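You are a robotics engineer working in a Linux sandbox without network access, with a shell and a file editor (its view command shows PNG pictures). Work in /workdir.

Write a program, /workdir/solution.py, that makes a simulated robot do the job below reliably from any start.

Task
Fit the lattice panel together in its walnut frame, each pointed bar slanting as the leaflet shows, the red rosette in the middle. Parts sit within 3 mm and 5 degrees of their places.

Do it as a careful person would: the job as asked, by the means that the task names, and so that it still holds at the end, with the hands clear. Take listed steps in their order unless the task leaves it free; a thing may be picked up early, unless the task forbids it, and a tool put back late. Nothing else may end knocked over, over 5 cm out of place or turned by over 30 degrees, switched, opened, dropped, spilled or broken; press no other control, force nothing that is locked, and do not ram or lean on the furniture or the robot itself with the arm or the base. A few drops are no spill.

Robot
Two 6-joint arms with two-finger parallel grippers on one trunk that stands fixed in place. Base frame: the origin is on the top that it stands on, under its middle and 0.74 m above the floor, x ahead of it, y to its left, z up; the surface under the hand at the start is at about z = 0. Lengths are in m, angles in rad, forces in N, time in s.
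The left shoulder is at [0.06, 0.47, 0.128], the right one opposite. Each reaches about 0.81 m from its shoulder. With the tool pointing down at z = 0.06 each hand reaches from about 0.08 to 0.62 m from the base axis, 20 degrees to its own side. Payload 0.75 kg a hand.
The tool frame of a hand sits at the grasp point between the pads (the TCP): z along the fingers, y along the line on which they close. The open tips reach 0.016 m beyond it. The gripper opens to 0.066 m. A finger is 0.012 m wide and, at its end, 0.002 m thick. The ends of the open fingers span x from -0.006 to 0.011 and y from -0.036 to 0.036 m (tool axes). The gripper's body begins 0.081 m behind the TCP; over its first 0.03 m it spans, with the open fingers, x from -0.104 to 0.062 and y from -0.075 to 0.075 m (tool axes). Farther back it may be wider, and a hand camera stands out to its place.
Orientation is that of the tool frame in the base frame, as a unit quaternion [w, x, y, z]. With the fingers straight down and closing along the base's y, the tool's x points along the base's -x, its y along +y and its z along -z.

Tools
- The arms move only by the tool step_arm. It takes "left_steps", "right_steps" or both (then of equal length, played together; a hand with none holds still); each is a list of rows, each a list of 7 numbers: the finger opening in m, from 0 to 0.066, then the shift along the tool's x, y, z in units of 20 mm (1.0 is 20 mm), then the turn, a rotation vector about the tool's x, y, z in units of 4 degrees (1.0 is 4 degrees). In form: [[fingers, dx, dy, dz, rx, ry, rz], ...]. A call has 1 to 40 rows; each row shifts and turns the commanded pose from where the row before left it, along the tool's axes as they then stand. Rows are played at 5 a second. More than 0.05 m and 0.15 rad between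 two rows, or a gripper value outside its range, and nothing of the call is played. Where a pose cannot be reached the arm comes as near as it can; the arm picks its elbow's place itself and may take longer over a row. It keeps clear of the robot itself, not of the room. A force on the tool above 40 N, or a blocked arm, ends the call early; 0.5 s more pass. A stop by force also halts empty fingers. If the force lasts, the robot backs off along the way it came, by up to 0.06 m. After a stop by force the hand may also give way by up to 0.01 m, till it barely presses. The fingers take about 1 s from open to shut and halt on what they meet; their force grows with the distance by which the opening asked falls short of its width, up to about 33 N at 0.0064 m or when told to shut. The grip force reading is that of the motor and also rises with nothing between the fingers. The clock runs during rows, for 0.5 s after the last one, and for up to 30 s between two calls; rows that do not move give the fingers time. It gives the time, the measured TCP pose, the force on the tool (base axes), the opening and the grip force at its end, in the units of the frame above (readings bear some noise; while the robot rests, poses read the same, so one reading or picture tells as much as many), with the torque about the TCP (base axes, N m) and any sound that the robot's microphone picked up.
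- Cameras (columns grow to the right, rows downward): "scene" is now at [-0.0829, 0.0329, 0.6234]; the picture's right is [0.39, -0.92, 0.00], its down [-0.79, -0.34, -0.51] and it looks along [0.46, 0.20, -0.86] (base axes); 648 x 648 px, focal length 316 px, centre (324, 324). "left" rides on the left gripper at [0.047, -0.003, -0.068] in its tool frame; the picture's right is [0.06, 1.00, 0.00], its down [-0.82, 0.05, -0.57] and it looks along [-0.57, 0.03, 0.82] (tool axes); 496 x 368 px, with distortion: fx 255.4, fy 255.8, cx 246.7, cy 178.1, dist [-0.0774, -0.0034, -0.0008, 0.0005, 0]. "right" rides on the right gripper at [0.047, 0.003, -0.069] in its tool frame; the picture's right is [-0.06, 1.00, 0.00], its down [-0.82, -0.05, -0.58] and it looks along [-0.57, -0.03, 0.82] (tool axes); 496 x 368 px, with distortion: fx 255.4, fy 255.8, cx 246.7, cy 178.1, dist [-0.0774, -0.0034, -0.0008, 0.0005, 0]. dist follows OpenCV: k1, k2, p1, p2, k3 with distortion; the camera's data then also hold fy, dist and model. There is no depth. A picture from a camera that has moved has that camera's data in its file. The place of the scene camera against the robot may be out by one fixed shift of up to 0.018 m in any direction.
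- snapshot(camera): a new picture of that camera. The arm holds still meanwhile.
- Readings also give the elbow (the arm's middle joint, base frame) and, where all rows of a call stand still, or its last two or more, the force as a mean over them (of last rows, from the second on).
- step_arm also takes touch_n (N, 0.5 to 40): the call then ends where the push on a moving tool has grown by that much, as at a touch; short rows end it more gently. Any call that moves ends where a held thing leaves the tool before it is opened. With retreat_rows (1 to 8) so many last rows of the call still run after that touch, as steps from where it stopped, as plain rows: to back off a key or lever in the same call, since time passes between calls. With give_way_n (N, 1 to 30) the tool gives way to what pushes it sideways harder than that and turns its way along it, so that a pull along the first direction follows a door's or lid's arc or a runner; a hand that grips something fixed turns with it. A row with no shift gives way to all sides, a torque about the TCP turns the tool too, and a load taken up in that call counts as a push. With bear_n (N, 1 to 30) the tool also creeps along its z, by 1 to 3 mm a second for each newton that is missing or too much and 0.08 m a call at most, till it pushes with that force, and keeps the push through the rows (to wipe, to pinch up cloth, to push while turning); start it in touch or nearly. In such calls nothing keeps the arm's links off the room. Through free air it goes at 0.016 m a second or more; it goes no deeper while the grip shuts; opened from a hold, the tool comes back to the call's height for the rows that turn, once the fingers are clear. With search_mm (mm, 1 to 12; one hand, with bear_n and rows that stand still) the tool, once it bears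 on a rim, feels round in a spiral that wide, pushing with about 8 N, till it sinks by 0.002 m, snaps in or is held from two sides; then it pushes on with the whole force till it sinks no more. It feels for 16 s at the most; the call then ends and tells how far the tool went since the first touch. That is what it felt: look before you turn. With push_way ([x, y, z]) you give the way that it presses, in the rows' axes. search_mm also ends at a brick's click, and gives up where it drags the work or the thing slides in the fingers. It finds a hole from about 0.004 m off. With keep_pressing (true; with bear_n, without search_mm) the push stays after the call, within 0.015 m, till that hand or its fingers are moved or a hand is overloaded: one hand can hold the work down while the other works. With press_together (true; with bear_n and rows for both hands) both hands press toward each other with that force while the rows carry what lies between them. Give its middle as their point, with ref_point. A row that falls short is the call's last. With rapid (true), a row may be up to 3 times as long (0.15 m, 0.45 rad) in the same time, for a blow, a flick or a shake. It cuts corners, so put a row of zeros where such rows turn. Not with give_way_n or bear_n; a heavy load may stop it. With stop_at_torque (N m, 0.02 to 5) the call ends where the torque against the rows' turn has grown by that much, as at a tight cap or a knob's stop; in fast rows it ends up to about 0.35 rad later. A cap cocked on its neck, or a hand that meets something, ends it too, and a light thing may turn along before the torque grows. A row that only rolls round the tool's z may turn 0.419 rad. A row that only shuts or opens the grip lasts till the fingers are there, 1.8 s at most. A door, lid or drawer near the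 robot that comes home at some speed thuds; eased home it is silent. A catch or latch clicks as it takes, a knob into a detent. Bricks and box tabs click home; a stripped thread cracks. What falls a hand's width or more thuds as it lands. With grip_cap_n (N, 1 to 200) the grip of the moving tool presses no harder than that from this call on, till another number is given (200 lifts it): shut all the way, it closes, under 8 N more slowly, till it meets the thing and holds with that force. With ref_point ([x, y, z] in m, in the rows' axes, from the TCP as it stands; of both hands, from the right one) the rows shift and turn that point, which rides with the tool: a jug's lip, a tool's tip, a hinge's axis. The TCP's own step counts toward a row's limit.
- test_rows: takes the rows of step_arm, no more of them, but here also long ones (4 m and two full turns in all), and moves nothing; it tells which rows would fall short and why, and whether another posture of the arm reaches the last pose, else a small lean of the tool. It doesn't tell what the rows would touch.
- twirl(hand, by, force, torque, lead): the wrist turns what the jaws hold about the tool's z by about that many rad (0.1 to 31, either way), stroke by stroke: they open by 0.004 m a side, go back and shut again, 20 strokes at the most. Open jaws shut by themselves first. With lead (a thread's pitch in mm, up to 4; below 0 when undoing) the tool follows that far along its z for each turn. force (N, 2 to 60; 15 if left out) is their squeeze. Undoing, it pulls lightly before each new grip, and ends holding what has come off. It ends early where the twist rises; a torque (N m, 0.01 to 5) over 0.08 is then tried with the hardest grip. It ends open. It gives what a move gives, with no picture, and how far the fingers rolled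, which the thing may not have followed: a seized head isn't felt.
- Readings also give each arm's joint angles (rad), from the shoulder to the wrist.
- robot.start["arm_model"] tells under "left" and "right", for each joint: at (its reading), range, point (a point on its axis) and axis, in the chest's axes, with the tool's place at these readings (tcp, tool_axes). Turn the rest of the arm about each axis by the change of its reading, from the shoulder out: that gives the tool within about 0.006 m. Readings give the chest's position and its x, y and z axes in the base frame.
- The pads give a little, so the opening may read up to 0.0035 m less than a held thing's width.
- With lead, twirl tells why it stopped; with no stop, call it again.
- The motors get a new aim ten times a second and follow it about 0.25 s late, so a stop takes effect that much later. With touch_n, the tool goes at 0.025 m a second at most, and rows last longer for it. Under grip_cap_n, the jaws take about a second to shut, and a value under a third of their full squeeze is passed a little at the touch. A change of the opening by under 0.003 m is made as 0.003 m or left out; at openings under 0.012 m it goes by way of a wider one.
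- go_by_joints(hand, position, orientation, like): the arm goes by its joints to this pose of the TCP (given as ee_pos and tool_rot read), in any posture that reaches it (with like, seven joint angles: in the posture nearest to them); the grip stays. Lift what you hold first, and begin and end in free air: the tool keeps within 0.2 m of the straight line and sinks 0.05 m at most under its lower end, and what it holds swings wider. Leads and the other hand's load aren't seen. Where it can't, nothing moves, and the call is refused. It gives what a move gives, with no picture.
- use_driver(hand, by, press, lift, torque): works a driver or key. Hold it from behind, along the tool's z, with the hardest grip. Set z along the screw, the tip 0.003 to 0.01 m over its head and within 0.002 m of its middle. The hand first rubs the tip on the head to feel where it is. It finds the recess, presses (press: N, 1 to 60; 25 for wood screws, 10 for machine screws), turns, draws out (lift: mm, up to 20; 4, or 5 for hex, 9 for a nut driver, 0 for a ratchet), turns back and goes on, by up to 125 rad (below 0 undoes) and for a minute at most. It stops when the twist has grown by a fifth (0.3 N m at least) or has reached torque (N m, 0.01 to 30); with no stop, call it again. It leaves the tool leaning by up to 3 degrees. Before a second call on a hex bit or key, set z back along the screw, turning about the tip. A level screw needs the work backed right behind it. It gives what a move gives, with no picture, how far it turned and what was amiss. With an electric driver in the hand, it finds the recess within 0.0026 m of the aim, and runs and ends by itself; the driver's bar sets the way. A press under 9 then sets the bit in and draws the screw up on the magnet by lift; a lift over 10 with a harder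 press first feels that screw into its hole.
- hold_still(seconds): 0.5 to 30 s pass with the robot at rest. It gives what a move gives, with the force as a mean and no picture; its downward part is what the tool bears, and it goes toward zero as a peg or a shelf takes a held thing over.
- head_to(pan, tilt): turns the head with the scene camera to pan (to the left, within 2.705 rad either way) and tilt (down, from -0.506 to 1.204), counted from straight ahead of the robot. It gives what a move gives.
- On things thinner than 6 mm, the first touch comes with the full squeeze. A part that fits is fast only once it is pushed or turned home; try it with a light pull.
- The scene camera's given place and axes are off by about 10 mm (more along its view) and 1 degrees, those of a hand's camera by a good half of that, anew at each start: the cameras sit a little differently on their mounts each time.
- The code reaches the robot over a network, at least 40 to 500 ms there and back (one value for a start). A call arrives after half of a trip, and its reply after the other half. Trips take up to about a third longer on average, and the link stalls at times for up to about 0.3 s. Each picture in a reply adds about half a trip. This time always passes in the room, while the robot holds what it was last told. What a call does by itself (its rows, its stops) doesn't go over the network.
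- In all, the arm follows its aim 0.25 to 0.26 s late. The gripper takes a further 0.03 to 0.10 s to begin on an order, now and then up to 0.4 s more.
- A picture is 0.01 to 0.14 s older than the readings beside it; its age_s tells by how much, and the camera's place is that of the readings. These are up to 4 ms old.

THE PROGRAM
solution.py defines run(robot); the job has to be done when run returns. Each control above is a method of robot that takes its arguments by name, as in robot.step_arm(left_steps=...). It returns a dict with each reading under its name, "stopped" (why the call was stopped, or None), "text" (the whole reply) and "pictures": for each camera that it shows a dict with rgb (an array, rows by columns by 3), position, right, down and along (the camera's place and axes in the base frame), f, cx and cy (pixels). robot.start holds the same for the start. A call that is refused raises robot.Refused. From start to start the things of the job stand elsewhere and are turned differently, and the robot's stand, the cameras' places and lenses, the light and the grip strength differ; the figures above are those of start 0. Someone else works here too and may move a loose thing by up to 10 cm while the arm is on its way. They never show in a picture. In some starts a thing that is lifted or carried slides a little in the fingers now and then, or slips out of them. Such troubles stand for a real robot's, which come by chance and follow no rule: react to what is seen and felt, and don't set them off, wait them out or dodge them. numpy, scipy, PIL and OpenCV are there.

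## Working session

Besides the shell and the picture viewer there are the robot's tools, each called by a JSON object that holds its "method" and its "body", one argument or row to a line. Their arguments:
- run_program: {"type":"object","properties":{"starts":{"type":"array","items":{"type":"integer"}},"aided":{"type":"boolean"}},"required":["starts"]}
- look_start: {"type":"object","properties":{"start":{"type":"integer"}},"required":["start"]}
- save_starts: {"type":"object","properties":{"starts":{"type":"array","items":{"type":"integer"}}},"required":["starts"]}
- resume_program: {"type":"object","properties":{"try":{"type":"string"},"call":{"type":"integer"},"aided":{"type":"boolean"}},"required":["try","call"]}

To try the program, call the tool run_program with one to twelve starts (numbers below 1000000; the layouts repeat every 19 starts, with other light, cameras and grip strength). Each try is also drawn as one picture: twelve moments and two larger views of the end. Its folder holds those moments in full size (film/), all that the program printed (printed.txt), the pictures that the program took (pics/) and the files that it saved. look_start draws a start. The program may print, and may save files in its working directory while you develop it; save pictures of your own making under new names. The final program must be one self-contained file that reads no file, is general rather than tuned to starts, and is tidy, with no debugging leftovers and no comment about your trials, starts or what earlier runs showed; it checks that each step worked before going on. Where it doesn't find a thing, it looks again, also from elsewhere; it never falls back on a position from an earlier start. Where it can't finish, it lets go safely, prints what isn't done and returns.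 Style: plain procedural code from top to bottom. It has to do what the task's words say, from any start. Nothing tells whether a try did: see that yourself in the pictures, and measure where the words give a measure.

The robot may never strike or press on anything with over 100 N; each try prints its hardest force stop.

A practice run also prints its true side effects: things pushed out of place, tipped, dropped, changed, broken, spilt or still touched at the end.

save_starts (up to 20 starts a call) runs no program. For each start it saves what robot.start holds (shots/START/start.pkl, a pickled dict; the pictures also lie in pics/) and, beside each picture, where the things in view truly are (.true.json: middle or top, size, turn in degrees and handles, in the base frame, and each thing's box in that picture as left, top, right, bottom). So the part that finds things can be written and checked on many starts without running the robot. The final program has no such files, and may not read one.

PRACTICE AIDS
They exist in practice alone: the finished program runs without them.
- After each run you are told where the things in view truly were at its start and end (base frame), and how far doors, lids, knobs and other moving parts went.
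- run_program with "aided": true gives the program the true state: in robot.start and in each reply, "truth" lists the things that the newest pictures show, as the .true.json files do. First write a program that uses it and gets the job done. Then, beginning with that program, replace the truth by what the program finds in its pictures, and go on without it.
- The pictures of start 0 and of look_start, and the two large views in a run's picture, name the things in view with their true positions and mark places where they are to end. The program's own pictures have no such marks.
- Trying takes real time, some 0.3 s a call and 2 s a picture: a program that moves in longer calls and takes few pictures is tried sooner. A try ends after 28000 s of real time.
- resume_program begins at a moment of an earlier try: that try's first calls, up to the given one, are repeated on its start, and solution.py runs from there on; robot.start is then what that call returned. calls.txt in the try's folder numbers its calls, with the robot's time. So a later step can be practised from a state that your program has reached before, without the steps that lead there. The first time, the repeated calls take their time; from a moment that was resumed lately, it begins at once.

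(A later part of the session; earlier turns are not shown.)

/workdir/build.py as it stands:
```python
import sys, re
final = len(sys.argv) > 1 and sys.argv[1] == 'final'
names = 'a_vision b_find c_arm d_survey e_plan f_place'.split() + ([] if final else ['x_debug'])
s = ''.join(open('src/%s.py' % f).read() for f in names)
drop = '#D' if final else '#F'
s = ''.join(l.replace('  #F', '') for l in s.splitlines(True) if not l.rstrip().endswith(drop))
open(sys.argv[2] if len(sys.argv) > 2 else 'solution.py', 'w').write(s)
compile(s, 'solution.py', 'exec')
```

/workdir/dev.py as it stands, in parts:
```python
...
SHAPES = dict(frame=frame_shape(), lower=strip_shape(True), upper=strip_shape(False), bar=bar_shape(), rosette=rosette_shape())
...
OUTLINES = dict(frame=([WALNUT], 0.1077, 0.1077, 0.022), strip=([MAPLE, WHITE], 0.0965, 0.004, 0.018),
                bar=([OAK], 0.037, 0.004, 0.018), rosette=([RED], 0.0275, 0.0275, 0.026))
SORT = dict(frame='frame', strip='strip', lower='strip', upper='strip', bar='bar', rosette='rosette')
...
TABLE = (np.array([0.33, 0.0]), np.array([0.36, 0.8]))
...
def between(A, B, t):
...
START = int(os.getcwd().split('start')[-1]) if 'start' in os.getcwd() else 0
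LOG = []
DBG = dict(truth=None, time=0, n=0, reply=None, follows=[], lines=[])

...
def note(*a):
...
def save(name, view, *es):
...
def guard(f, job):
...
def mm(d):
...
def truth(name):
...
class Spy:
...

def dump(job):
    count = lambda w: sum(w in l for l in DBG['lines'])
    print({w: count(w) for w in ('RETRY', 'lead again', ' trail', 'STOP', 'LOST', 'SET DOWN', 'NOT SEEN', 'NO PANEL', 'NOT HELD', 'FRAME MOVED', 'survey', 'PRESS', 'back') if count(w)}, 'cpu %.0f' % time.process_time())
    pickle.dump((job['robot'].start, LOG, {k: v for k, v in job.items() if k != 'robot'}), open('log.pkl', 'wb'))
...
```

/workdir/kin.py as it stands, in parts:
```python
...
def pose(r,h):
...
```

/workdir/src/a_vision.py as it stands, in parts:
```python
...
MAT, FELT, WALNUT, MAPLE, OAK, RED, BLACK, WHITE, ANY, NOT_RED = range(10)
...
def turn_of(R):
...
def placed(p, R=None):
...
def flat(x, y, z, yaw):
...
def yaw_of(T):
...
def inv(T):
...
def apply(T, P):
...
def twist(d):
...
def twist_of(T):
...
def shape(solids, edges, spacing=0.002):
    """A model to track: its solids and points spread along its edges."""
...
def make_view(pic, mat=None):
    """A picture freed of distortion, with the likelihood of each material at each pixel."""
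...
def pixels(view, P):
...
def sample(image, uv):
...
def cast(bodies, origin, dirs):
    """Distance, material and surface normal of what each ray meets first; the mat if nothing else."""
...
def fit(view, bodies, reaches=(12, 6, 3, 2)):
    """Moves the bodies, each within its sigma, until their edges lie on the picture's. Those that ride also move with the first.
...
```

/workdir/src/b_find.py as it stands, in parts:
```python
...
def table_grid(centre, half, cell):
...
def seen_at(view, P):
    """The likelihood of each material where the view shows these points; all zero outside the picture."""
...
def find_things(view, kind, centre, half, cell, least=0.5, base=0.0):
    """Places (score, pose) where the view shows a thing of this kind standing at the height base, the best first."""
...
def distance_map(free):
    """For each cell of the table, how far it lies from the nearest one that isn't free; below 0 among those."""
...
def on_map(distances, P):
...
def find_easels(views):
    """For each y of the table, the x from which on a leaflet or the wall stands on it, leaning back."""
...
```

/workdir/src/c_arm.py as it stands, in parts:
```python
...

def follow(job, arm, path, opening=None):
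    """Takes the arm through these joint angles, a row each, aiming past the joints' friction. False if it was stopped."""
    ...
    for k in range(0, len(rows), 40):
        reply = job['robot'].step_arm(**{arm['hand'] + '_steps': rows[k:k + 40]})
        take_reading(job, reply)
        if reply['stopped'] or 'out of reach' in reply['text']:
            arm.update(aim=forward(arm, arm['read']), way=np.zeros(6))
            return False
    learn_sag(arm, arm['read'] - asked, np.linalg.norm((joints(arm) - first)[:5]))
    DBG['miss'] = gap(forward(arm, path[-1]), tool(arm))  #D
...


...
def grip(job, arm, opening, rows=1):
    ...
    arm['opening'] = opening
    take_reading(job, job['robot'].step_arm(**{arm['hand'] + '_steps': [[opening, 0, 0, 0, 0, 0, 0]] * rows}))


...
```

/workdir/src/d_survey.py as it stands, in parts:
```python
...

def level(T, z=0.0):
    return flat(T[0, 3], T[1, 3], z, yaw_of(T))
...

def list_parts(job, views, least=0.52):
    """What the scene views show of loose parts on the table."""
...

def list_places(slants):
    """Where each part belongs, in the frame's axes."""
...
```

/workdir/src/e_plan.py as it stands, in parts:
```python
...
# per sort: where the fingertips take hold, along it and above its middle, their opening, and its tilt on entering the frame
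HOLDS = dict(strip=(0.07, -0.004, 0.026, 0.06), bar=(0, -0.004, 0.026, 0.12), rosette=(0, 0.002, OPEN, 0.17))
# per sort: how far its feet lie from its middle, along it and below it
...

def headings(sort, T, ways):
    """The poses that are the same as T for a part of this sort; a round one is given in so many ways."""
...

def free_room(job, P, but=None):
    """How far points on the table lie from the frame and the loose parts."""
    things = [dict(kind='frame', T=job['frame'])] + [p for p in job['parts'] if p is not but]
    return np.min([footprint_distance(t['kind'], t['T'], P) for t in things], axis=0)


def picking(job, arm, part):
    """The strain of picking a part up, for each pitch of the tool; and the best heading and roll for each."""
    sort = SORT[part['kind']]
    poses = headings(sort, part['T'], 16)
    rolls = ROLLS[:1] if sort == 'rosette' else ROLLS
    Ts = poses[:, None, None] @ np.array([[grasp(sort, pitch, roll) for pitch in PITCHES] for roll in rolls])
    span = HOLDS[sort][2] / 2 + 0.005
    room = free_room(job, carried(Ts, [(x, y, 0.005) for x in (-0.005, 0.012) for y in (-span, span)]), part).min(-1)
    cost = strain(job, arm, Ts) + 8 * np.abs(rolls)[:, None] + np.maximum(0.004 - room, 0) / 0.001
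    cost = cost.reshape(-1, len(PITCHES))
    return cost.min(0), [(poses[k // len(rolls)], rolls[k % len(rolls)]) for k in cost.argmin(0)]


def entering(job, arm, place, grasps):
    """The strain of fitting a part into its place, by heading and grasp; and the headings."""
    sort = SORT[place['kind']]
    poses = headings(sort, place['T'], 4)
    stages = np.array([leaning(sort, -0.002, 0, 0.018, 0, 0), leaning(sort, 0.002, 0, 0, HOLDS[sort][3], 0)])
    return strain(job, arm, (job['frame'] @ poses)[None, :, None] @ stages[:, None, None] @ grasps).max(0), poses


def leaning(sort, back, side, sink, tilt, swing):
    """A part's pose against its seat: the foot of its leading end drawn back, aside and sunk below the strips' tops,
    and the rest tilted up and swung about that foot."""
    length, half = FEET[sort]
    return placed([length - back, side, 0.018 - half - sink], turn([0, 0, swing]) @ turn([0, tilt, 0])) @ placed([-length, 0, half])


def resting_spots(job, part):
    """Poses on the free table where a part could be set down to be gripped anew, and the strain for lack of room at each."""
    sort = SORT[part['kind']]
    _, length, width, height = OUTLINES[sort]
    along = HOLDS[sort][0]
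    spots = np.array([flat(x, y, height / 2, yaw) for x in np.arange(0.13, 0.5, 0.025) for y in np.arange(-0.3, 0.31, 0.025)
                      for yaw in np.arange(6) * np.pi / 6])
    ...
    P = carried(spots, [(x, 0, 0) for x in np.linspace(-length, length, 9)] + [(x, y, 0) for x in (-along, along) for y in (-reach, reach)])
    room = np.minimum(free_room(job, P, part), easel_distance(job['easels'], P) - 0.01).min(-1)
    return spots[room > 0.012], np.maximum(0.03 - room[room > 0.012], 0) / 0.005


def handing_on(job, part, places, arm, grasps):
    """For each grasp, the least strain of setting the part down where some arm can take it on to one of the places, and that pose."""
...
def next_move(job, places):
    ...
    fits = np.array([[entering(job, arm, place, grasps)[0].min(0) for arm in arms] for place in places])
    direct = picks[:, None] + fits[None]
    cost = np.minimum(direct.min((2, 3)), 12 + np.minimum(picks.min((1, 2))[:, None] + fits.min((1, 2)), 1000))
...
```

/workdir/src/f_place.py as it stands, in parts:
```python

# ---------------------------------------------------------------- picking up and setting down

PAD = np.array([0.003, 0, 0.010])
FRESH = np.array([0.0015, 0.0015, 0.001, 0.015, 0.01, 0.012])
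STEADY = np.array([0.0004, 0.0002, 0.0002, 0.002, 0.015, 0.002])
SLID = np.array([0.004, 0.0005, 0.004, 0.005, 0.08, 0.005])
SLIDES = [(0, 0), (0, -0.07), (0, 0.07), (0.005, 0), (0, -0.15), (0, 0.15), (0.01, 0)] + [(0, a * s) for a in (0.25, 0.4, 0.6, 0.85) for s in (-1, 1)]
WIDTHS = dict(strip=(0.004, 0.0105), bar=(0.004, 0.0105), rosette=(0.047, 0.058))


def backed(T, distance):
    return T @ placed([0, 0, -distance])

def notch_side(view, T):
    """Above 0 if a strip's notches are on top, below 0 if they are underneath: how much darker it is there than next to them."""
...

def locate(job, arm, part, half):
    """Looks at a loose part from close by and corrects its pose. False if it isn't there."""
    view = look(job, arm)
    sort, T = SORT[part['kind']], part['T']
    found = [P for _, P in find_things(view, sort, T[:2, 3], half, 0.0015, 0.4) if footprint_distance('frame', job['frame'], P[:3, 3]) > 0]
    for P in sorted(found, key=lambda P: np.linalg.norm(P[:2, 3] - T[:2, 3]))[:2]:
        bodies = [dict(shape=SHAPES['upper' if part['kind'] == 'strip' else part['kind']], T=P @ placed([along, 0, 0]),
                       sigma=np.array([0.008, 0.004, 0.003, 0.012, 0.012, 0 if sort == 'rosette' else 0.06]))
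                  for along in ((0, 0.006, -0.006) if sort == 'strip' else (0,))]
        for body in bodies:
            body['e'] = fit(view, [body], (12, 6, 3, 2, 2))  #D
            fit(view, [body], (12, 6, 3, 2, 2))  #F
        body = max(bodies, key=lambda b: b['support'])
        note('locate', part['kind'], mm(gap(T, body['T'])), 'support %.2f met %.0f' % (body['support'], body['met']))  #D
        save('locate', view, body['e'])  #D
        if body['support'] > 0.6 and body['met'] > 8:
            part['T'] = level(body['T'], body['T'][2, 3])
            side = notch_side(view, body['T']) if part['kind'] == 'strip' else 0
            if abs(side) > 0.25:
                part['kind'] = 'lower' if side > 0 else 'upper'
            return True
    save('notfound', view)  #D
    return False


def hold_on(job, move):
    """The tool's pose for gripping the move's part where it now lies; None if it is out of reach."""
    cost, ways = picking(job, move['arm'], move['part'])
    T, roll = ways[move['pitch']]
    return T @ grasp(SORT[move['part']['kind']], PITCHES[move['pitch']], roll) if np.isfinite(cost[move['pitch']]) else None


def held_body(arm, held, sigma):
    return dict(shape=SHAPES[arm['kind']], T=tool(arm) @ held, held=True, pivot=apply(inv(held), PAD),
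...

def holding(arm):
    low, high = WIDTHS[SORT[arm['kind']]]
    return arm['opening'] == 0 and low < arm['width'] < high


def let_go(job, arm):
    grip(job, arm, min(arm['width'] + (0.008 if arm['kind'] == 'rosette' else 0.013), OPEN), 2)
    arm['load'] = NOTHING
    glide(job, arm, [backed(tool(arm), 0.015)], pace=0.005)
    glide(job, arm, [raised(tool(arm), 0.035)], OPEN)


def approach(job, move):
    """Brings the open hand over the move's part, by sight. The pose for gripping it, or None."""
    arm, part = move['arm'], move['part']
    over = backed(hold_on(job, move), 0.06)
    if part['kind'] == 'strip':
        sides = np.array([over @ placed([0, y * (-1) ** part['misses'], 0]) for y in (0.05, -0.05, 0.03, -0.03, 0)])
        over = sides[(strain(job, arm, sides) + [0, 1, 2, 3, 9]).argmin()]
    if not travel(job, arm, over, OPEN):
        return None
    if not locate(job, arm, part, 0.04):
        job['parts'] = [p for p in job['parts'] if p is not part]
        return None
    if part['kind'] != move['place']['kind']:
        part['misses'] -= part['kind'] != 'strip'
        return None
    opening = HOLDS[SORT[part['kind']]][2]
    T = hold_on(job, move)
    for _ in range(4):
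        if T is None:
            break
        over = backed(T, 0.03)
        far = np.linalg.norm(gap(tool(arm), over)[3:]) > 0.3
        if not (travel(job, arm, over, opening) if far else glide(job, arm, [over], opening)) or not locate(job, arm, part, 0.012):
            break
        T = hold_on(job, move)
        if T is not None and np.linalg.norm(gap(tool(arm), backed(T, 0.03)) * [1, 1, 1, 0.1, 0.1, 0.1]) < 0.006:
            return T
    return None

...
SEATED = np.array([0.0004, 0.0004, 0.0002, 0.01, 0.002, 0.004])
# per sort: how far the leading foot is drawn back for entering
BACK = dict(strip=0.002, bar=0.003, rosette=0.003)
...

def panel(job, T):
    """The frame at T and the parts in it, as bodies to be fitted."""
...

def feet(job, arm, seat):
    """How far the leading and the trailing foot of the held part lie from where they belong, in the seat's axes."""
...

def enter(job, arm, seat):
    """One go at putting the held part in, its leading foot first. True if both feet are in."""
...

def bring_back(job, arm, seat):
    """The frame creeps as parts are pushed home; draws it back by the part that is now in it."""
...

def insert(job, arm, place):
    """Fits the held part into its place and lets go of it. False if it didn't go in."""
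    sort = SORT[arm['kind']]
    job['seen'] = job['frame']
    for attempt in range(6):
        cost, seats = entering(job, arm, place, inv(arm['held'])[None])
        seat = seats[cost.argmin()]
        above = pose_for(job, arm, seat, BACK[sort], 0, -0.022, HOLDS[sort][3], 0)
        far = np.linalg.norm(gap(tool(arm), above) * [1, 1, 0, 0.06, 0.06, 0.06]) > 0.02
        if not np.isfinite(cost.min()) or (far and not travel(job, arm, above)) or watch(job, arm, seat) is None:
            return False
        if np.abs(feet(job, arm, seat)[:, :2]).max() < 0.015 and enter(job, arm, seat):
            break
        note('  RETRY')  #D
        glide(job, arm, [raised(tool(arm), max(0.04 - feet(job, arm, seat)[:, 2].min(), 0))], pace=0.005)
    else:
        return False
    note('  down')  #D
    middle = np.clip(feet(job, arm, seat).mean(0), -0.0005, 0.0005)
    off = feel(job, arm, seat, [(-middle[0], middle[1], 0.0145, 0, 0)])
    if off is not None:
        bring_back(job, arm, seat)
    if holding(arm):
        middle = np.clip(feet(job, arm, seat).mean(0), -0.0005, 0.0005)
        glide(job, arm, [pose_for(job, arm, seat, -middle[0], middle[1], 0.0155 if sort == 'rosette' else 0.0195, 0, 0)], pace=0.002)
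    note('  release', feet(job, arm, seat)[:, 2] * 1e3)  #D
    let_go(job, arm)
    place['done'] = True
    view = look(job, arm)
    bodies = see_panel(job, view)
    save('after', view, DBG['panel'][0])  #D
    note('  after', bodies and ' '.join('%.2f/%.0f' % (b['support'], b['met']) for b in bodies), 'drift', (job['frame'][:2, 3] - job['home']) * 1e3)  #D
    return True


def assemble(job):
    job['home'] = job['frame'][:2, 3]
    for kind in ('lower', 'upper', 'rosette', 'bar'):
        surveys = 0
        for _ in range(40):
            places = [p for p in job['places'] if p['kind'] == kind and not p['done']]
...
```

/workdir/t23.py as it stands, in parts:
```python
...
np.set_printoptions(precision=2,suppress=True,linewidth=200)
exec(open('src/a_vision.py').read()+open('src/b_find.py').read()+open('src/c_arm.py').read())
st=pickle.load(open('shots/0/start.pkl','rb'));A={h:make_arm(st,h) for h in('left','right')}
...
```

```bash
cd /workdir; python3 - <<'EOF'
p='src/d_survey.py'; s=open(p).read()
s=s.replace('''def level(T, z=0.0):''','''def hand_views(job):
    """Views from high above of the table round each arm."""
    views = []
    for arm in job['arms'].values():
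        for radius, bearing in ((0.2, 0.4), (0.42, 0.4), (0.42, -0.4), (0.2, -0.4), (0.2, -1.1), (0.42, -1.1)):
            way = bearing * np.sign(arm['points'][1, 1])
            T = flat(*arm['points'][1, :2], 0.27, way + np.pi) @ placed([-radius, 0, 0], DOWN)
            if np.isfinite(strain(job, arm, T[None])[0]) and travel(job, arm, T, OPEN):
                views.append(look(job, arm))
    return views


def level(T, z=0.0):''')
a=s.index("def list_parts(job"); b=s.index("def list_places")
s=s[:a]+'''def free_room(job, P, but=None):
    """How far points on the table lie from the frame and the loose parts."""
    things = [dict(kind='frame', T=job['frame'])] + [p for p in job['parts'] if p is not but]
    return np.min([footprint_distance(t['kind'], t['T'], P) for t in things], axis=0)


def add_part(job, kind, T):
    if not any(FAMILY[p['kind']] == FAMILY[kind] and footprint_distance(p['kind'], p['T'], T[:3, 3]) < 0.011 for p in job['parts']):
        job['parts'].append(dict(kind=kind, T=T, misses=0))


def sightings(job, views, kind, least):
    """The poses at which the views show parts of this kind on the open table, the clearest first."""
    found = sorted((f for view in views for f in find_things(view, kind, *TABLE, 0.003, least)), key=lambda f: -f[0])
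    return [T for _, T in found if min(easel_distance(job['easels'], T[:3, 3]), footprint_distance('frame', job['frame'], T[:3, 3])) > 0]


def take_stock(job, views):
    """Lists the parts that stand on the table, and maps what else is on it."""
    job['parts'] = []
    for kind in ('strip', 'bar', 'rosette'):
        for T in sightings(job, views, kind, 0.52):
            add_part(job, kind, T)
    grid = table_grid(*TABLE, CELL)
    other = (np.max([seen_at(view, grid)[..., MAT] for view in views], axis=0) < 0.3) & (free_room(job, grid) > 0.03)
    other = cv2.morphologyEx(other.astype(np.uint8), cv2.MORPH_OPEN, np.ones((2, 2), np.uint8))
    job['clutter'] = distance_map(cv2.morphologyEx(other, cv2.MORPH_CLOSE, np.ones((7, 7), np.uint8)) == 0)


def survey(job, from_hands=False):
    """Finds the frame and the loose parts anew. Gives the views that it took."""
    views = (hand_views(job) if from_hands else []) + scene_views(job)
    T = frame_on_table(views)
    if T is not None:
        job['frame'] = job['seen'] = T @ quarter_turn(T, job['frame'])
    take_stock(job, views)
    note('survey', job['frame'][:2, 3] * 1e3, [p['kind'] for p in job['parts']])  #D
    return views


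def get_bearings(job):
    """Finds the frame and calibrates both hands and the scene camera on it. The scene views taken last, or None."""
    views = scene_views(job)
    for _ in range(5):
        job.update(easels=find_easels(views), frame=frame_on_table(views))
        for arm in job['arms'].values():
            arm.update(sightings=[], errors=np.zeros(12))
        if job['frame'] is None:
            job['frame'] = frame_on_table(hand_views(job))
        agreed = job['frame'] is not None and all(calibrate(job, arm) for arm in job['arms'].values())
        before, views = views, scene_views(job)
        if not agreed:
            continue
        seen = [[frame_in(view, job['frame'][:2, 3], 0.06, 0.003) for view in pair] for pair in zip(before, views)]
        shifts = [gap(a['T'] @ quarter_turn(a['T'], b['T']), b['T']) if b else np.ones(6) for a, b in seen if a]
        note('shifts', [mm(d) for d in shifts])  #D
        if min((np.hypot(d[0], d[1]) + 0.1 * abs(d[5]) for d in shifts), default=0) < 0.004:
            for k, (view, (_, body)) in enumerate(zip(views, seen)):
                if body is not None:
                    job['fixes'][k] = job['frame'] @ inv(body['T'] @ quarter_turn(body['T'], job['frame']))
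                    view['T'] = job['fixes'][k] @ view['T']
            job.update(easels=find_easels(views), seen=job['frame'], home=job['frame'][:2, 3])
            return views
    return None


def read_leaflet(job, views):
    """The slant of the bar in each cell, as the leaflet shows it; None if it can't be made out, from the hands either."""
    for _ in range(3):
        slants = sum((s for s in (read_slants(view, job['easels']) for view in views) if s is not None), np.zeros((3, 3)))
        note('slants', slants.ravel())  #D
        if np.abs(np.delete(slants, 4)).min() > 0.3:
            return slants
        views = hand_views(job) + scene_views(job)
    return None


'''+s[b:]
s=s.replace("def sightings(job, views, kind, least):","def parts_in(job, views, kind, least):").replace("for T in sightings(job, views, kind, 0.52)","for T in parts_in(job, views, kind, 0.52)")
open(p,'w').write(s)

p='src/e_plan.py'; s=open(p).read()
s=s.replace("""HOLDS = dict(strip=(0.07, -0.004, 0.026, 0.06), bar=(0, -0.004, 0.026, 0.12), rosette=(0, 0.002, OPEN, 0.17))""",
"""HOLDS = dict(strip=(0.07, -0.004, 0.026, 0.06), bar=(0, -0.004, 0.026, 0.12), rosette=(0, 0.002, OPEN, 0.17),
             flat_strip=(0, -0.0025, 0.036, 0), flat_bar=(0.026, -0.0025, 0.036, 0))""")
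a=s.index("def free_room"); b=s.index("def entering")
s=s[:a]+'''def panel_height(job, P):
    """How high the frame and the parts in it stand at each of these points."""
    origin = np.r_[job['frame'][:2, 3], 3.0]
    down = P.reshape(-1, 3) - origin
    down /= np.linalg.norm(down, axis=1)[:, None]
    return np.maximum(origin[2] + down[:, 2] * cast(panel(job, job['frame']), origin, down)[0], 0).reshape(P.shape[:-1])


def picking(job, arm, part):
    """The strain of picking a part up, for each pitch of the tool; and the best heading and roll for each."""
    sort = SORT[part['kind']]
    poses = headings(sort, part['T'], 16)
    rolls = ROLLS[:1] if sort == 'rosette' else ROLLS
    Ts = poses[:, None, None] @ np.array([[grasp(sort, pitch, roll) for pitch in PITCHES] for roll in rolls])
    span = HOLDS[sort][2] / 2
    room = free_room(job, carried(Ts, [(x, y, 0.005) for x in (-0.005, 0.012) for y in (-span - 0.005, span + 0.005)]), part).min(-1)
    tips = carried(Ts, [(x, y, 0.016) for x in (-0.003, 0.009) for y in (-span - 0.003, -span, span, span + 0.003)])
    blocked = (panel_height(job, tips) - tips[..., 2]).max(-1)
    cost = strain(job, arm, Ts) + 8 * np.abs(rolls)[:, None] + np.clip(0.004 - room, 0, 0.012) / 0.001 + np.maximum(blocked, 0) / 0.002
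    cost = cost.reshape(-1, len(PITCHES)) + np.where((PITCHES < 0) & is_flat(part), np.inf, 0)
    return cost.min(0), [(poses[k // len(rolls)], rolls[k % len(rolls)]) for k in cost.argmin(0)]


'''+s[b:]
s=s.replace('''def headings(sort''','''def is_flat(part):
    return part['kind'].startswith('flat')


def headings(sort''')
s=s.replace("""    room = np.minimum(free_room(job, P, part), easel_distance(job['easels'], P) - 0.01).min(-1)
""","""    room = np.min([free_room(job, P, part), easel_distance(job['easels'], P) - 0.01, on_map(job['clutter'], P)], axis=0).min(-1)
""")
a=s.index("def handing_on")
s=s[:a]+'''def handing_on(job, part, place, arm, grasps):
    """For each grasp, the least strain of setting the part down where some arm can take it on to the place, and that pose."""
    sort = SORT[part['kind']]
    spots, cramped = resting_spots(job, part)
    if not len(spots):
        return np.full(len(grasps), np.inf), [None] * len(grasps)
    spots = np.stack([spots, spots @ flat(0, 0, 0, np.pi)])
    later = np.array([grasp(sort, pitch) for pitch in PITCHES])
    onward = np.full(spots.shape[1], 1000.0)
    for other in job['arms'].values():
        fitting = entering(job, other, place, later)[0].min(0) + 4 * np.abs(PITCHES)
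        onward = np.minimum(onward, (strain(job, other, spots[:, :, None] @ later).min(0) + fitting).min(-1))
    cost = (strain(job, arm, spots[:, :, None] @ grasps) + (onward + cramped)[:, None]).reshape(-1, len(grasps))
    return cost.min(0), spots.reshape(-1, 4, 4)[cost.argmin(0)]


def on_frame(job, part):
    length = OUTLINES[SORT[part['kind']]][1]
    return footprint_distance('frame', job['frame'], apply(part['T'], [(x, 0, 0) for x in (-length, 0, length)])).min() < -0.005


def next_move(job, places):
    """Which loose part to take next, with which arm and pitch, and for which of the places; None if no part can be reached.
    A part that lies on the frame comes first, and one that lies on its side last."""
    kind = places[0]['kind']
    parts = [p for p in job['parts'] if p['kind'] in (kind, SORT[kind], 'flat_' + SORT[kind]) and p['misses'] < 6]
    parts = [p for p in parts if on_frame(job, p)][:1] or [p for p in parts if not is_flat(p)] or parts
    arms = list(job['arms'].values())
    if not parts:
        return None
    grasps = np.array([grasp(SORT[kind], pitch) for pitch in PITCHES])
    picks = np.array([[picking(job, arm, part)[0] + 4 * np.abs(PITCHES) + 0.5 * arm['parked'] + 5 * part['misses']
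                       for arm in arms] for part in parts])
    fits = np.array([[entering(job, arm, place, grasps)[0].min(0) for arm in arms] for place in places])
    direct = picks[:, None] + (0 * picks[:1] if False else fits[None])
    cost = np.minimum(direct.min((2, 3)), 12 + np.minimum(picks.min((1, 2))[:, None] + fits.min((1, 2)), 1000))
    for i, j in sorted(zip(*linear_sum_assignment(cost)), key=lambda pair: cost[pair]):
        ways, place = picks[i] if is_flat(parts[i]) else direct[i, j], places[j]
        if ways.min() > cost[i, j]:
            relayed = np.array([pick + handing_on(job, parts[i], place, arm, grasps)[0] for pick, arm in zip(picks[i], arms)])
            if relayed.min() + 4 < ways.min():
                ways = relayed
        if ways.min() < 1000:
            a, p = np.unravel_index(ways.argmin(), ways.shape)
            note('move', parts[i]['kind'], parts[i]['T'][:3, 3] * 1e3, '->', place['T'][:2, 3] * 1e3, arms[a]['hand'], 'pitch %.0f' % np.degrees(PITCHES[p]), 'cost %.1f direct %.1f' % (ways.min(), direct[i, j].min()))  #D
            return dict(part=parts[i], arm=arms[a], pitch=p, place=place, direct=ways.min() == direct[i, j].min())
    return None
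'''
s=s.replace("direct = picks[:, None] + (0 * picks[:1] if False else fits[None])","direct = picks[:, None] + fits[None]")
open(p,'w').write(s)

old=open('src/f_place.py').read()
def cut(a,b): return old[old.index(a):old.index(b)]
see='''

# ---------------------------------------------------------------- looking closely

PAD = np.array([0.003, 0, 0.010])
# how far a part may be from where it is expected: just gripped, held, slid in the fingers, seated, let go, standing, fallen
FRESH = np.array([0.0015, 0.0015, 0.001, 0.015, 0.01, 0.012])
STEADY = np.array([0.0004, 0.0002, 0.0002, 0.002, 0.015, 0.002])
SLID = np.array([0.004, 0.0005, 0.004, 0.005, 0.08, 0.005])
SEATED = np.array([0.0004, 0.0004, 0.0002, 0.01, 0.002, 0.004])
RELEASED = np.array([0.0007, 0.0007, 0.003, 0.02, 0.03, 0.01])
STANDING = np.array([0.008, 0.004, 0.003, 0.012, 0.012, 0.06])
FALLEN = np.array([0.008, 0.005, 0.005, 0.15, 0.12, 0.08])
SLIDES = [(0, 0), (0, -0.07), (0, 0.07), (0.005, 0), (0, -0.15), (0, 0.15), (0.01, 0)] + [(0, a * s) for a in (0.25, 0.4, 0.6, 0.85) for s in (-1, 1)]


'''+cut("def panel(job, T)","def feet(job")+'''def fitted(view, kind, T, sigma, others=(), held=False):
    """A part of this kind, fitted to the view from the pose T on."""
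    body = dict(shape=SHAPES[kind], kind=kind, T=T, sigma=sigma * [1, 1, 1, 1, 1, kind != 'rosette'], held=held)
    body['e'] = fit(view, [body, *others], (6, 3, 2) if sigma is RELEASED else (12, 6, 3, 2, 2))  #D
    fit(view, [body, *others], (6, 3, 2) if sigma is RELEASED else (12, 6, 3, 2, 2))  #F
    return body


def merit(body):
    return body['met'] / (body['shown'] + 4)


def seated(view, bodies, place):
    """1 if the view of the panel shows a part sitting in this place, -1 if it shows that none does, 0 if it can't tell."""
    seat = bodies[0]['T'] @ place['T']
    body = fitted(view, place['kind'], seat, RELEASED, fixed(b for b in bodies if b.get('place') is not place))
    points = body['shape']['points']
    off = np.abs(apply(inv(seat) @ body['T'], points) - points).max()
    DBG['seated'].append('%.2f/%.0f/%.1f' % (body['support'], body['shown'], off * 1e3))  #D
    return 0 if body['shown'] < 7 else 1 if body['support'] > 0.65 and off < 0.0027 else -1


def without(view, bodies):
    """The view with these bodies blanked out, and with walnut taken for ground."""
    blank = np.zeros_like(view['fingers'])
    for body in bodies:
        uv = np.clip(pixels(view, apply(body['T'], body['shape']['points'])), -2000, 2000)
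        cv2.fillConvexPoly(blank, cv2.convexHull(uv.astype(np.int32)), 1)
    likely = view['likely'] * (1 - cv2.dilate(blank, np.ones((5, 5), np.uint8)))[..., None]
    likely[..., MAT] += likely[..., WALNUT]
    likely[..., WALNUT] = 0
    return dict(view, likely=likely)


def find_fallen(job, view, family, near, half, but=None):
    """The best fit of an unlisted part that stands or lies, level or aslant, on the table or on the panel; None if there is none."""
    length = OUTLINES[family][1]
    bodies = fixed(see_panel(job, view) or []) if footprint_distance('frame', job['frame'], np.r_[near, 0]) < length + half else []
    bare = without(view, bodies[1:] + [dict(shape=SHAPES[p['kind']], T=p['T']) for p in job['parts'] if p is not but])
    slope = 0.008 / length
    leans = [(0, 0), (0, slope), (0, -slope), (0.3, 0), (-0.3, 0)]
    fits = [fitted(view, kind, T @ twist([0, 0, 0, *lean, 0]), FALLEN, bodies)
            for kind in (family, 'flat_' + family) if kind in SHAPES for base in ((0, 0.007, 0.015, 0.023) if bodies else (0, 0.008))
            for _, T in find_things(bare, kind, near, half, 0.002, 0.25, base)[:1] for lean in leans]
    best = max(fits, key=merit, default=None)
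    if best:  #D
        note('fallen', best['kind'], best['T'][:3, 3] * 1e3, 'yaw %.0f' % np.degrees(yaw_of(best['T'])), 'lean', np.degrees(turn_of(level(best['T'])[:3, :3].T @ best['T'][:3, :3]))[:2], 'support %.2f met %.0f' % (best['support'], best['met']), 'n', DBG['n'] + 1, true_part(family, best['T']))  #D
    save('fallen', view, best and best['e'])  #D
    return best if best and best['support'] > 0.68 and best['met'] > 10 else None


'''+cut("def notch_side","def locate")+'''def locate(job, arm, part, half):
    """Looks at a loose part from close by and corrects its pose and kind. False if it isn't there."""
    view = look(job, arm)
    sort, family, near = SORT[part['kind']], FAMILY[part['kind']], part['T'][:2, 3]
    found = [T for _, T in find_things(view, sort, near, half, 0.0015, 0.4) if footprint_distance('frame', job['frame'], T[:3, 3]) > 0]
    best = None
    for T in sorted(found, key=lambda T: np.linalg.norm(T[:2, 3] - near))[:2]:
        shifts = (0, 0.006, -0.006) if family == 'strip' else (0,)
        body = max((fitted(view, part['kind'], T @ placed([x, 0, 0]), STANDING) for x in shifts), key=merit)
        note('locate', part['kind'], mm(gap(part['T'], body['T'])), 'support %.2f met %.0f' % (body['support'], body['met']))  #D
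        save('locate', view, body['e'])  #D
        if body['support'] > 0.6 and body['met'] > 8:
            best = body
            break
    if best is None or best['support'] < 0.8:
        other = find_fallen(job, view, family, near, max(half, 0.02), part)
        if other and (best is None or merit(other) > merit(best) + 0.07):
            best = other
    if best is None:
        return False
    part['T'] = level(best['T'], best['T'][2, 3]) if best['T'][2, 2] > np.cos(0.04) else best['T']
    if SORT[best['kind']] != sort:
        part['kind'] = best['kind']
    side = notch_side(view, best['T']) if part['kind'] == 'strip' else 0
    if abs(side) > 0.25:
        part['kind'] = 'lower' if side > 0 else 'upper'
    return True


'''+cut("def held_body","def holding")+'''def inspect(job):
    """Looks at the panel from several sides and marks the places in which a part sits. Gives the views that showed it."""
    arm = min(job['arms'].values(), key=lambda arm: abs(arm['points'][1, 1] - job['frame'][1, 3]))
    views, verdicts = [], []
    for stand in ((0, 0.12, 0.12, 0), (-1.4, 0.11, 0.12, 0), (1.4, 0.11, 0.12, 0)):
        view = look(job, arm) if travel(job, arm, viewpoint(job, arm, *stand), OPEN) else None
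        bodies = view and see_panel(job, view)
        if bodies:
            views.append(view)
            DBG['seated'] = []  #D
            verdicts.append([seated(view, bodies, place) for place in job['places']])
            note('inspect', *DBG['seated'])  #D
            save('inspect', view, DBG['panel'][0])  #D
            if np.max(verdicts, axis=0).min() > 0:
                break
    for place, said in zip(job['places'], zip(*verdicts)):
        place['done'] = max(said) > 0 or (place['done'] and min(said) == 0)
    return views


def search(job, family, effort):
    """Looks for parts of this family all over the table and on the panel; with more effort it is less choosy and uses the hands' cameras too."""
    views = survey(job, effort > 1)
    for kind in (family, 'flat_' + family):
        for T in parts_in(job, views, kind, 0.52 - 0.06 * effort) if kind in SHAPES else []:
            if on_map(job['clutter'], T[:3, 3]) > -0.014:
                add_part(job, kind, T)
    strays = [find_fallen(job, view, family, job['frame'][:2, 3], 0.12) for view in inspect(job)]
    stray = max((body for body in strays if body), key=merit, default=None)
    if stray:
        add_part(job, stray['kind'], stray['T'])
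    note('search', effort, [(p['kind'], *(p['T'][:3, 3] * 1e3).astype(int).tolist()) for p in job['parts'] if FAMILY[p['kind']] == family], [int(p['done']) for p in job['places']])  #D
'''
open('src/f_see.py','w').write(see)

place='''

# ---------------------------------------------------------------- picking up and setting down

WIDTHS = dict(strip=(0.004, 0.0105), bar=(0.004, 0.0105), rosette=(0.047, 0.058), flat_strip=(0.014, 0.0205), flat_bar=(0.014, 0.0205))


'''+cut("def backed","def notch_side")+cut("def hold_on","def held_body")+'''def holding(arm):
    return arm['opening'] == 0 and WIDTHS[SORT[arm['kind']]][0] < arm['width'] < WIDTHS[SORT[arm['kind']]][1]


def let_go(job, arm, back=0.015):
    grip(job, arm, min(arm['width'] + (0.008 if arm['kind'] == 'rosette' else 0.013), OPEN), 2)
    arm['load'] = NOTHING
    glide(job, arm, [backed(tool(arm), back)], pace=back / 3)
    glide(job, arm, [raised(tool(arm), 0.035)], OPEN)


def approach(job, move):
    """Brings the open hand over the move's part, by sight. The pose for gripping it, or None."""
    arm, part = move['arm'], move['part']
    wanted = part['kind'] if is_flat(part) else move['place']['kind']
    over = backed(hold_on(job, move), 0.06)
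    if part['kind'] == 'strip':
        sides = np.array([over @ placed([0, y * (-1) ** part['misses'], 0]) for y in (0.05, -0.05, 0.03, -0.03, 0)])
        over = sides[(strain(job, arm, sides) + [0, 1, 2, 3, 9]).argmin()]
    if not travel(job, arm, over, OPEN):
        return None
    if not locate(job, arm, part, 0.04):
        job['parts'] = [p for p in job['parts'] if p is not part]
        return None
    opening = HOLDS[SORT[wanted]][2]
    for looks in range(5):
        if part['kind'] != wanted:
            part['misses'] -= part['kind'] in ('lower', 'upper')
            break
        T = hold_on(job, move)
        if T is None:
            break
        error = gap(tool(arm), backed(T, 0.03))
        if looks and np.linalg.norm(error * [1, 1, 1, 0.1, 0.1, 0.1]) < 0.006:
            return T
        far = np.linalg.norm(error[3:]) > 0.3
        moved = travel(job, arm, backed(T, 0.03), opening) if far else glide(job, arm, [backed(T, 0.03)], opening)
        if not moved or not locate(job, arm, part, 0.012):
            break
    return None


def fetch(job, move):
    """Finds the move's part, grips and lifts it. False if the hand is empty afterwards."""
    arm, part = move['arm'], move['part']
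    part['misses'] += 1
    T = approach(job, move)
    if T is None:
        return False
    if not glide(job, arm, [backed(T, 0.02), T], pace=0.007) or not (settle(job, arm, T, 0.002, 2) or part['misses'] > 2):
        note('BLOCKED', mm(gap(tool(arm), T)))  #D
        glide(job, arm, [backed(T, 0.04)])
        return False
    note('at grasp', mm(gap(tool(arm), T)), DBG['reply'][arm['hand'] + '_wrist_force'])  #D
    poses = headings(SORT[part['kind']], part['T'], 16)
    roll_free = inv(grasp(SORT[part['kind']], PITCHES[move['pitch']]))
    T = tool(arm)
    grip(job, arm, 0.0)
    arm.update(kind=part['kind'], held=inv(grasp(SORT[part['kind']], PITCHES[move['pitch']])))
    note('width %.1f' % (arm['width'] * 1e3))  #D
    if not holding(arm):
        let_go(job, arm)
        return False
    glide(job, arm, [raised(T, 0.03)], pace=0.008)
    view = look(job, arm)
    if holding(arm) and see_held(arm, view, FRESH):
        note('held', DBG['held'][1], 'width %.1f' % (arm['width'] * 1e3))  #D
        save('held', view, DBG['held'][0])  #D
        job['parts'] = [p for p in job['parts'] if p is not part]
        return True
    note('NOT HELD', arm['width'], DBG.get('held', 'xx')[1])  #D
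    save('notheld', view)  #D
    if holding(arm):
        glide(job, arm, [T], pace=0.008)
        let_go(job, arm)
    return False


def set_down(job, arm, place):
    """Stands the held part on the free table, within reach for its way to the place. False if it ended anywhere else."""
    note('SET DOWN')  #D
    for held in (arm['held'], inv(grasp(SORT[arm['kind']], 0))):
        cost, spots = handing_on(job, arm, place, arm, inv(held)[None])
        if np.isfinite(cost[0]) and holding(arm) and travel(job, arm, raised(spots[0] @ inv(held), 0.035)) and holding(arm):
            follows = held is arm['held']
            see_held(arm, look(job, arm), STEADY)
            T = spots[0] @ inv(arm['held'] if follows else held)
            glide(job, arm, [raised(T, 0.005)], pace=0.008)
            glide(job, arm, [raised(T, -0.003)], pace=0.002)
            if holding(arm):
                add_part(job, arm['kind'], spots[0])
                let_go(job, arm)
                return True
    if holding(arm):
        P = apply(tool(arm), arm['load'])
        glide(job, arm, [raised(tool(arm), (panel_height(job, P) - P[:, 2]).max() - 0.003)], pace=0.004)
        let_go(job, arm)
    return False


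def meeting(job, giver, taker, sides, hold):
    """Where to hold a part that was picked up from its side so that the other hand can take it upright, from one of these sides:
    its pose, and the turn from that to upright. None if the hands can't meet."""
    best = np.inf, None
    across = taker['points'][1] - giver['points'][1]
    for side in sides:
        upright = flat(0, 0, 0, np.pi) @ twist([0, 0, 0, side * np.pi / 2, 0, 0])
        poses = np.array([flat(x, y, 0.14, yaw) for x in (0.25, 0.3, 0.35) for y in (0, -0.08, 0.08) for yaw in np.arange(12) * np.pi / 6])
        poses = poses @ twist([0, 0, 0, side * np.pi / 4, 0, 0])
        taking = poses @ upright @ hold
        facing = (poses @ upright)[:, :3, 2] @ across / np.linalg.norm(across)
        cost = strain(job, giver, poses @ inv(giver['held'])) + strain(job, taker, taking) + strain(job, taker, backed(taking, 0.1))
        cost = np.where(facing > 0.5, cost - 10 * facing, np.inf)
        if cost.min() < best[0]:
            best = cost.min(), (poses[cost.argmin()], upright)
    return best[1]


def hand_over(job, giver, kind):
    """Passes a part that was picked up from its side to the other hand, which takes it upright. The arm that has it afterwards."""
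    taker = next(arm for arm in job['arms'].values() if arm is not giver)
    hold, sides = grasp(SORT[kind], np.radians(23)), (1, -1)
    if SORT[kind] == 'strip':
        view = look(job, giver)
        notches = [[(x, y, 0.004) for x in (-0.034, -0.032, -0.03, 0.03, 0.032, 0.034)] for y in (0.005, -0.005)]
        light = sample(view['rgb'], pixels(view, apply(tool(giver) @ giver['held'], notches))).mean((1, 2))
        sides = (1,) if (light[0] < light[1]) == (kind == 'lower') else (-1,)
        note('notches', light, sides)  #D
    plan = meeting(job, giver, taker, sides, hold)
    note('HAND OVER', plan and (plan[0][:3, 3], np.degrees(yaw_of(plan[0]))))  #D
    if plan is None or not travel(job, giver, plan[0] @ inv(giver['held'])) or not holding(giver):
        return giver
    see_held(giver, look(job, giver), STEADY)
    T = tool(giver) @ giver['held'] @ plan[1]
    if not swing(job, taker, backed(T @ hold, 0.1), HOLDS[SORT[kind]][2]):
        return giver
    for distance in (0.06, 0.03, 0.03):
        glide(job, taker, [backed(T @ hold, distance)])
        view = look(job, taker)
        shifts = [(x, y, 0) for x in (0, -0.007, 0.007) for y in (0, -0.007, 0.007)]
        body = max((fitted(view, kind, T @ placed(shift), STANDING * [1, 1, 1.5, 3, 3, 0.6], held=True) for shift in shifts), key=merit)
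        note('  offered', mm(twist_of(inv(T) @ body['T'])), 'support %.2f met %.0f' % (body['support'], body['met']), mm(gap(tool(taker), backed(T @ hold, distance))), 'n', DBG['n'] + 1)  #D
        save('offered', view, body['e'])  #D
        if body['support'] < 0.5 or not holding(giver):
            break
        T = body['T']
    else:
        if glide(job, taker, [backed(T @ hold, 0.02), T @ hold], pace=0.007) and settle(job, taker, T @ hold, 0.002, 2):
            grip(job, taker, 0.0)
            taker.update(kind=kind, held=inv(hold))
            note('  taken', taker['width'], giver['width'])  #D
            if holding(taker):
                let_go(job, giver, 0.08)
                see_held(taker, look(job, taker), FRESH)
                note('  held', DBG['held'][1])  #D
                return taker
            grip(job, taker, HOLDS[SORT[kind]][2], 2)
    glide(job, taker, [backed(tool(taker), 0.08)])
    return giver


# ---------------------------------------------------------------- fitting

'''.replace("""    poses = headings(SORT[part['kind']], part['T'], 16)
    roll_free = inv(grasp(SORT[part['kind']], PITCHES[move['pitch']]))
""","")+cut("# per sort: how far the leading foot is drawn back","def panel(job, T)")+cut("def feet(job","def enter(job")+'''def push_down(job, arm, seat, sink):
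    """Levels the part and sinks it, where it now lies between the walls."""
    middle = np.clip(feet(job, arm, seat).mean(0), -0.0005, 0.0005)
    return glide(job, arm, [pose_for(job, arm, seat, -middle[0], middle[1], sink, 0, 0)], pace=0.002)


def enter(job, arm, seat):
    """One go at putting the held part in, its leading foot first. True if both feet are in."""
    off = lead_in(job, arm, seat)
    for width, push in ((0.0017, 0.002), (0.0025, 0.003), (0.0032, 0.004)):
        if off is None or off[0, 2] > 0.0145:
            return False
        off = trail_in(job, arm, seat, off, width, push)
        if off is not None and off[:, 2].max() < 0.0148:
            note('  down')  #D
            off = watch(job, arm, seat) if push_down(job, arm, seat, 0.015) else None
            if off is not None and off[:, 2].max() < 0.0125:
                return True
    return False


'''+cut("def bring_back","def insert")+'''def insert(job, arm, place):
    """Fits the held part into its place, lets go of it and checks that it sits there. If it won't go in, the hand keeps it."""
    sort = SORT[arm['kind']]
    job['seen'], blind = job['frame'], 0
    for attempt in range(6):
        cost, seats = entering(job, arm, place, inv(arm['held'])[None])
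        seat = seats[cost.argmin()]
        above = pose_for(job, arm, seat, BACK[sort], 0, -0.022, HOLDS[sort][3], 0)
        far = np.linalg.norm(gap(tool(arm), above) * [1, 1, 0, 0.06, 0.06, 0.06]) > 0.02
        if attempt == 0 and sabotage(job, arm, above):  #D
            return  #D
        if not np.isfinite(cost.min()) or not holding(arm) or (far and not travel(job, arm, above)):
            return
        if watch(job, arm, seat) is None:
            blind += 1
            if blind > 2 or not holding(arm):
                return
            survey(job)
        elif np.abs(feet(job, arm, seat)[:, :2]).max() < 0.015 and enter(job, arm, seat):
            break
        else:
            note('  RETRY')  #D
            glide(job, arm, [raised(tool(arm), max(0.04 - feet(job, arm, seat)[:, 2].min(), 0))], pace=0.005)
    else:
        return
    bring_back(job, arm, seat)
    push_down(job, arm, seat, 0.0155 if sort == 'rosette' else 0.0195)
    note('  release', feet(job, arm, seat)[:, 2] * 1e3)  #D
    let_go(job, arm)
    view = look(job, arm)
    place['done'] = True
    bodies = see_panel(job, view)
    DBG['seated'] = []  #D
    place['done'] = bodies is not None and seated(view, bodies, place) > 0
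    save('after', view, DBG['panel'][0])  #D
    note('  after', 'ok' if place['done'] else 'UNSEATED', *DBG['seated'], 'drift', (job['frame'][:2, 3] - job['home']) * 1e3)  #D


# ---------------------------------------------------------------- the job

def bring(job, move):
    """Takes a part one step on: into its place, or to where it can be gripped better. False if it went astray."""
    arm, place = move['arm'], move['place']
    if not fetch(job, move):
        return True
    if is_flat(arm):
        arm = hand_over(job, arm, place['kind'])
    elif move['direct']:
        insert(job, arm, place)
    safe = place['done'] or (holding(arm) and set_down(job, arm, place))
    arm['load'] = NOTHING
    return safe


def assemble(job):
    """Fills the places in the leaflet's order, and ends with a look at the whole panel."""
    effort = 0
    for _ in range(70):
        if all(place['done'] for place in job['places']):
            inspect(job)
        empty = [place for place in job['places'] if not place['done']]
        if not empty:
            return
        kind = empty[0]['kind']
        move = next_move(job, [place for place in empty if place['kind'] == kind])
        if move is None:
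            if effort > 3:
                return
            search(job, SORT[kind], effort)
            effort += 1
        elif not bring(job, move):
            note('LOST', move['arm']['width'])  #D
            search(job, SORT[kind], 0)
        elif move['place']['done']:
            effort = 0


def run(robot):
    robot = Spy(robot)  #D
    job = dict(robot=robot, arms={hand: make_arm(robot.start, hand) for hand in ('left', 'right')}, fixes=[np.eye(4)] * len(PANS),
               easels=find_easels([make_view(robot.start['pictures']['scene'])]), places=[], parts=[])
    DBG['job'] = job  #D
    views = get_bearings(job)
    slants = read_leaflet(job, views) if views else None
    if views is None:
        print('Not done: the walnut frame was not found for certain, so no part was fitted.')
    elif slants is None:
        print('Not done: the leaflet could not be read, so no part was fitted.')
    else:
        job['places'] = list_places(slants)
        take_stock(job, views)
        note('stock', [p['kind'] for p in job['parts']])  #D
        guard(assemble, job)  #D
        assemble(job)  #F
        names = dict(lower='lower strip', upper='upper strip', rosette='rosette', bar='pointed bar')
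        missing = [names[place['kind']] for place in job['places'] if not place['done']]
        print('Not done; still not in place: %s.' % ', '.join(missing) if missing else 'The panel is complete.')
    note('done', [int(p['done']) for p in job['places']])  #D
    for arm in job['arms'].values():
        park(job, arm)
    dump(job)  #D
'''
open('src/g_place.py','w').write(place)
import os; os.rename('src/f_place.py','old/f_place_pre017.py')

p='build.py'; s=open(p).read()
s=s.replace("e_plan f_place","e_plan f_see g_place"); open(p,'w').write(s)

p='src/c_arm.py'; s=open(p).read()
s=s.replace("""        reply = job['robot'].step_arm(**{arm['hand'] + '_steps': rows[k:k + 40]})
        take_reading(job, reply)
        if reply['stopped'] or 'out of reach' in reply['text']:
            arm.update(aim=forward(arm, arm['read']), way=np.zeros(6))
            return False
""","""        if not play(job, arm, rows[k:k + 40]):
            return False
""")
s=s.replace('''def follow(job, arm, path''','''def play(job, arm, rows):
    """Plays rows and takes the readings. False if they were refused, stopped or fell short."""
    try:
        reply = job['robot'].step_arm(**{arm['hand'] + '_steps': rows})
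    except job['robot'].Refused:
        note('REFUSED')  #D
        reply = None
    else:
        take_reading(job, reply)
    if reply is None or reply['stopped'] or 'out of reach' in reply['text']:
        arm.update(aim=forward(arm, arm['read']), way=np.zeros(6))
        return False
    return True


def follow(job, arm, path''')
s=s.replace("""    take_reading(job, job['robot'].step_arm(**{arm['hand'] + '_steps': [[opening, 0, 0, 0, 0, 0, 0]] * rows}))""","""    play(job, arm, [[float(opening), 0, 0, 0, 0, 0, 0]] * rows)""")
open(p,'w').write(s)
EOF
grep -n "roll_free" src/*.py; grep -n "follows" src/g_place.py
```

```text
101:            follows = held is arm['held']
103:            T = spots[0] @ inv(arm['held'] if follows else held)
```

```bash
cd /workdir; python3 - <<'EOF'
p='src/g_place.py'; s=open(p).read()
old=s[s.index("    for held in (arm['held'], inv(grasp(SORT[arm['kind']], 0))):"):s.index("    if holding(arm):\n        P = apply(tool(arm), arm['load'])")]
new='''    for hold in (inv(arm['held']), grasp(SORT[arm['kind']], 0)):
        cost, spots = handing_on(job, arm, place, arm, hold[None])
        T = spots[0] @ hold if np.isfinite(cost[0]) else None
        if T is not None and holding(arm) and travel(job, arm, raised(T, 0.035)) and holding(arm):
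            glide(job, arm, [raised(T, 0.006)], pace=0.008)
            glide(job, arm, [raised(T, -0.003)], pace=0.002)
            if holding(arm):
                add_part(job, arm['kind'], spots[0])
                let_go(job, arm)
                return True
'''
s=s.replace(old,new)
s=s.replace("""    note('SET DOWN')  #D
""","""    note('SET DOWN')  #D
    see_held(arm, look(job, arm), STEADY)
""")
open(p,'w').write(s)

p='src/x_debug.py'; s=open(p).read()
s=s.replace("lines=[])","lines=[], seated=[], looks=[], drops=0)")
s=s.replace('''def dump(job):''','''def true_part(family, T):
    ps = truth(dict(strip='maple', bar='oak bar', rosette='rosette')[family])
    if not ps:
        return ''
    p = min(ps, key=lambda t: np.linalg.norm(t['centre'] - T[:3, 3]))
    return 'true %s yaw %s tilt %s' % (np.array(p['centre']) * 1e3, p['yaw'], p['tilt'])


RNG = np.random.default_rng(START)


def sabotage(job, arm, above):
    if not 200 <= START < 300 or DBG['drops'] >= 4 or RNG.random() > dict(strip=0.3, rosette=0.35, bar=0.3)[SORT[arm['kind']]]:
        return False
    DBG['drops'] += 1
    for _ in range(30):
        T = between(tool(arm), above, RNG.uniform(0.1, 1)) if RNG.random() < 0.6 else placed([*RNG.uniform(-0.03, 0.03, 2), 0]) @ above
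        T[2, 3] = RNG.uniform(0.062, 0.085)
        T = T @ twist([0, 0, 0, RNG.choice([0, 0.1, 0.45, -0.45]), 0, RNG.uniform(-0.5, 0.5)])
        if np.isfinite(strain(job, arm, T[None])[0]):
            break
    travel(job, arm, T)
    grip(job, arm, min(arm['width'] + 0.008, OPEN), 2)
    grip(job, arm, 0.0)
    note('DROP', arm['kind'], (T @ arm['held'])[:3, 3] * 1e3, 'frame', job['frame'][:2, 3] * 1e3)
    return True


plain_look = look


def look(job, arm):
    import copy
    view = plain_look(job, arm)
    f = sys._getframe(1)
    DBG['looks'].append(dict(call=len(LOG) - 1, caller=f.f_code.co_name, T=view['T'], tool=tool(arm), time=DBG['time'], n=DBG['n'], seat=f.f_locals.get('seat'),
                             part=copy.deepcopy(f.f_locals.get('part')), arm={k: copy.deepcopy(x) for k, x in arm.items() if k != 'sightings'},
                             job=copy.deepcopy({k: job.get(k) for k in ('frame', 'seen', 'places', 'parts', 'home')})))
    return view


def dump(job):
    if os.environ.get('X') is None and 'start' in os.getcwd():
        job['robot'].head_to(pan=float(np.arctan2(job['frame'][1, 3], job['frame'][0, 3])), tilt=1.0)
        job['robot'].snapshot(camera='scene')
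    pickle.dump(DBG['looks'], open('looks.pkl', 'wb'))''')
s=s.replace("('RETRY', 'lead again', ' trail', 'STOP', 'LOST', 'SET DOWN', 'NOT SEEN', 'NO PANEL', 'NOT HELD', 'FRAME MOVED', 'survey', 'PRESS', 'back')",
 "('RETRY', 'lead again', ' trail', 'STOP', 'DROP', 'LOST', 'SET DOWN', 'HAND OVER', 'BLOCKED', 'UNSEATED', 'NOT SEEN', 'NO PANEL', 'NOT HELD', 'FRAME MOVED', 'REFUSED', 'search', ' back')")
open(p,'w').write(s)
EOF
python3 build.py && python3 build.py dbg dev.py && python3 -m pyflakes solution.py 2>/dev/null | head; cat t24.py | head -40
```

```text
"""in-hand chain with the program's own functions, optionally with injected slides"""
import pickle,sys,os,time
exec(open('dev.py').read())
name=sys.argv[1]; lo,hi=int(sys.argv[2]),int(sys.argv[3]); inject=len(sys.argv)>4
D=pickle.load(open('data/%s.pkl'%name,'rb'))
save=lambda *a:None
rng=np.random.default_rng(0)
held=None
for i,d in enumerate(D):
    if not lo<=i<hi or d['caller'] not in('fetch','watch'): continue
    arm=d['arm']; v=make_view(d['pic'],arm['mat']); v['T']=d['T']; mask_fingers(v,d['tool'],arm['width'])
    job=dict(places=d['places'],seen=d['seen'],frame=d['frame'],home=d['frame'][:2,3])
    look=lambda job,arm:v
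    DBG['truth']=d['truth']; DBG['n']=i
    t0=time.time()
    if d['caller']=='fetch':
        ok=see_held(arm,v,FRESH); held=arm['held']; sup=arm['support']; print(i,'FETCH',arm['kind'],ok,DBG['held'][1])
    elif held is not None:
        arm['held']=held; arm['support']=sup
        if not inject: watch(job,arm,d['seat']); held=arm['held']; sup=arm['support']; continue
        note0=note; note=lambda *a:None
        watch(job,arm,d['seat']); held=arm['held']; sup=arm['support']; f0=feet(job,arm,d['seat'])
        s=rng.uniform(-1,1,3)*[0.003,0.006,0.15]*(rng.random(3)<0.5); s[1]=abs(s[1])
        arm['held']=inv(placed(PAD+[s[0],0,s[1]],turn([0,s[2],0]))@placed(-PAD))@held
        f1=feet(job,arm,d['seat'])
        r=watch(job,arm,d['seat']); note=note0
        print(i,arm['kind'],'slide',s*[1e3,1e3,57.3],'before',np.abs(f1-f0).max(0)*1e3,'after',None if r is None else np.abs(r-f0).max(0)*1e3,DBG['held'][1],'%.1fs'%(time.time()-t0))
```

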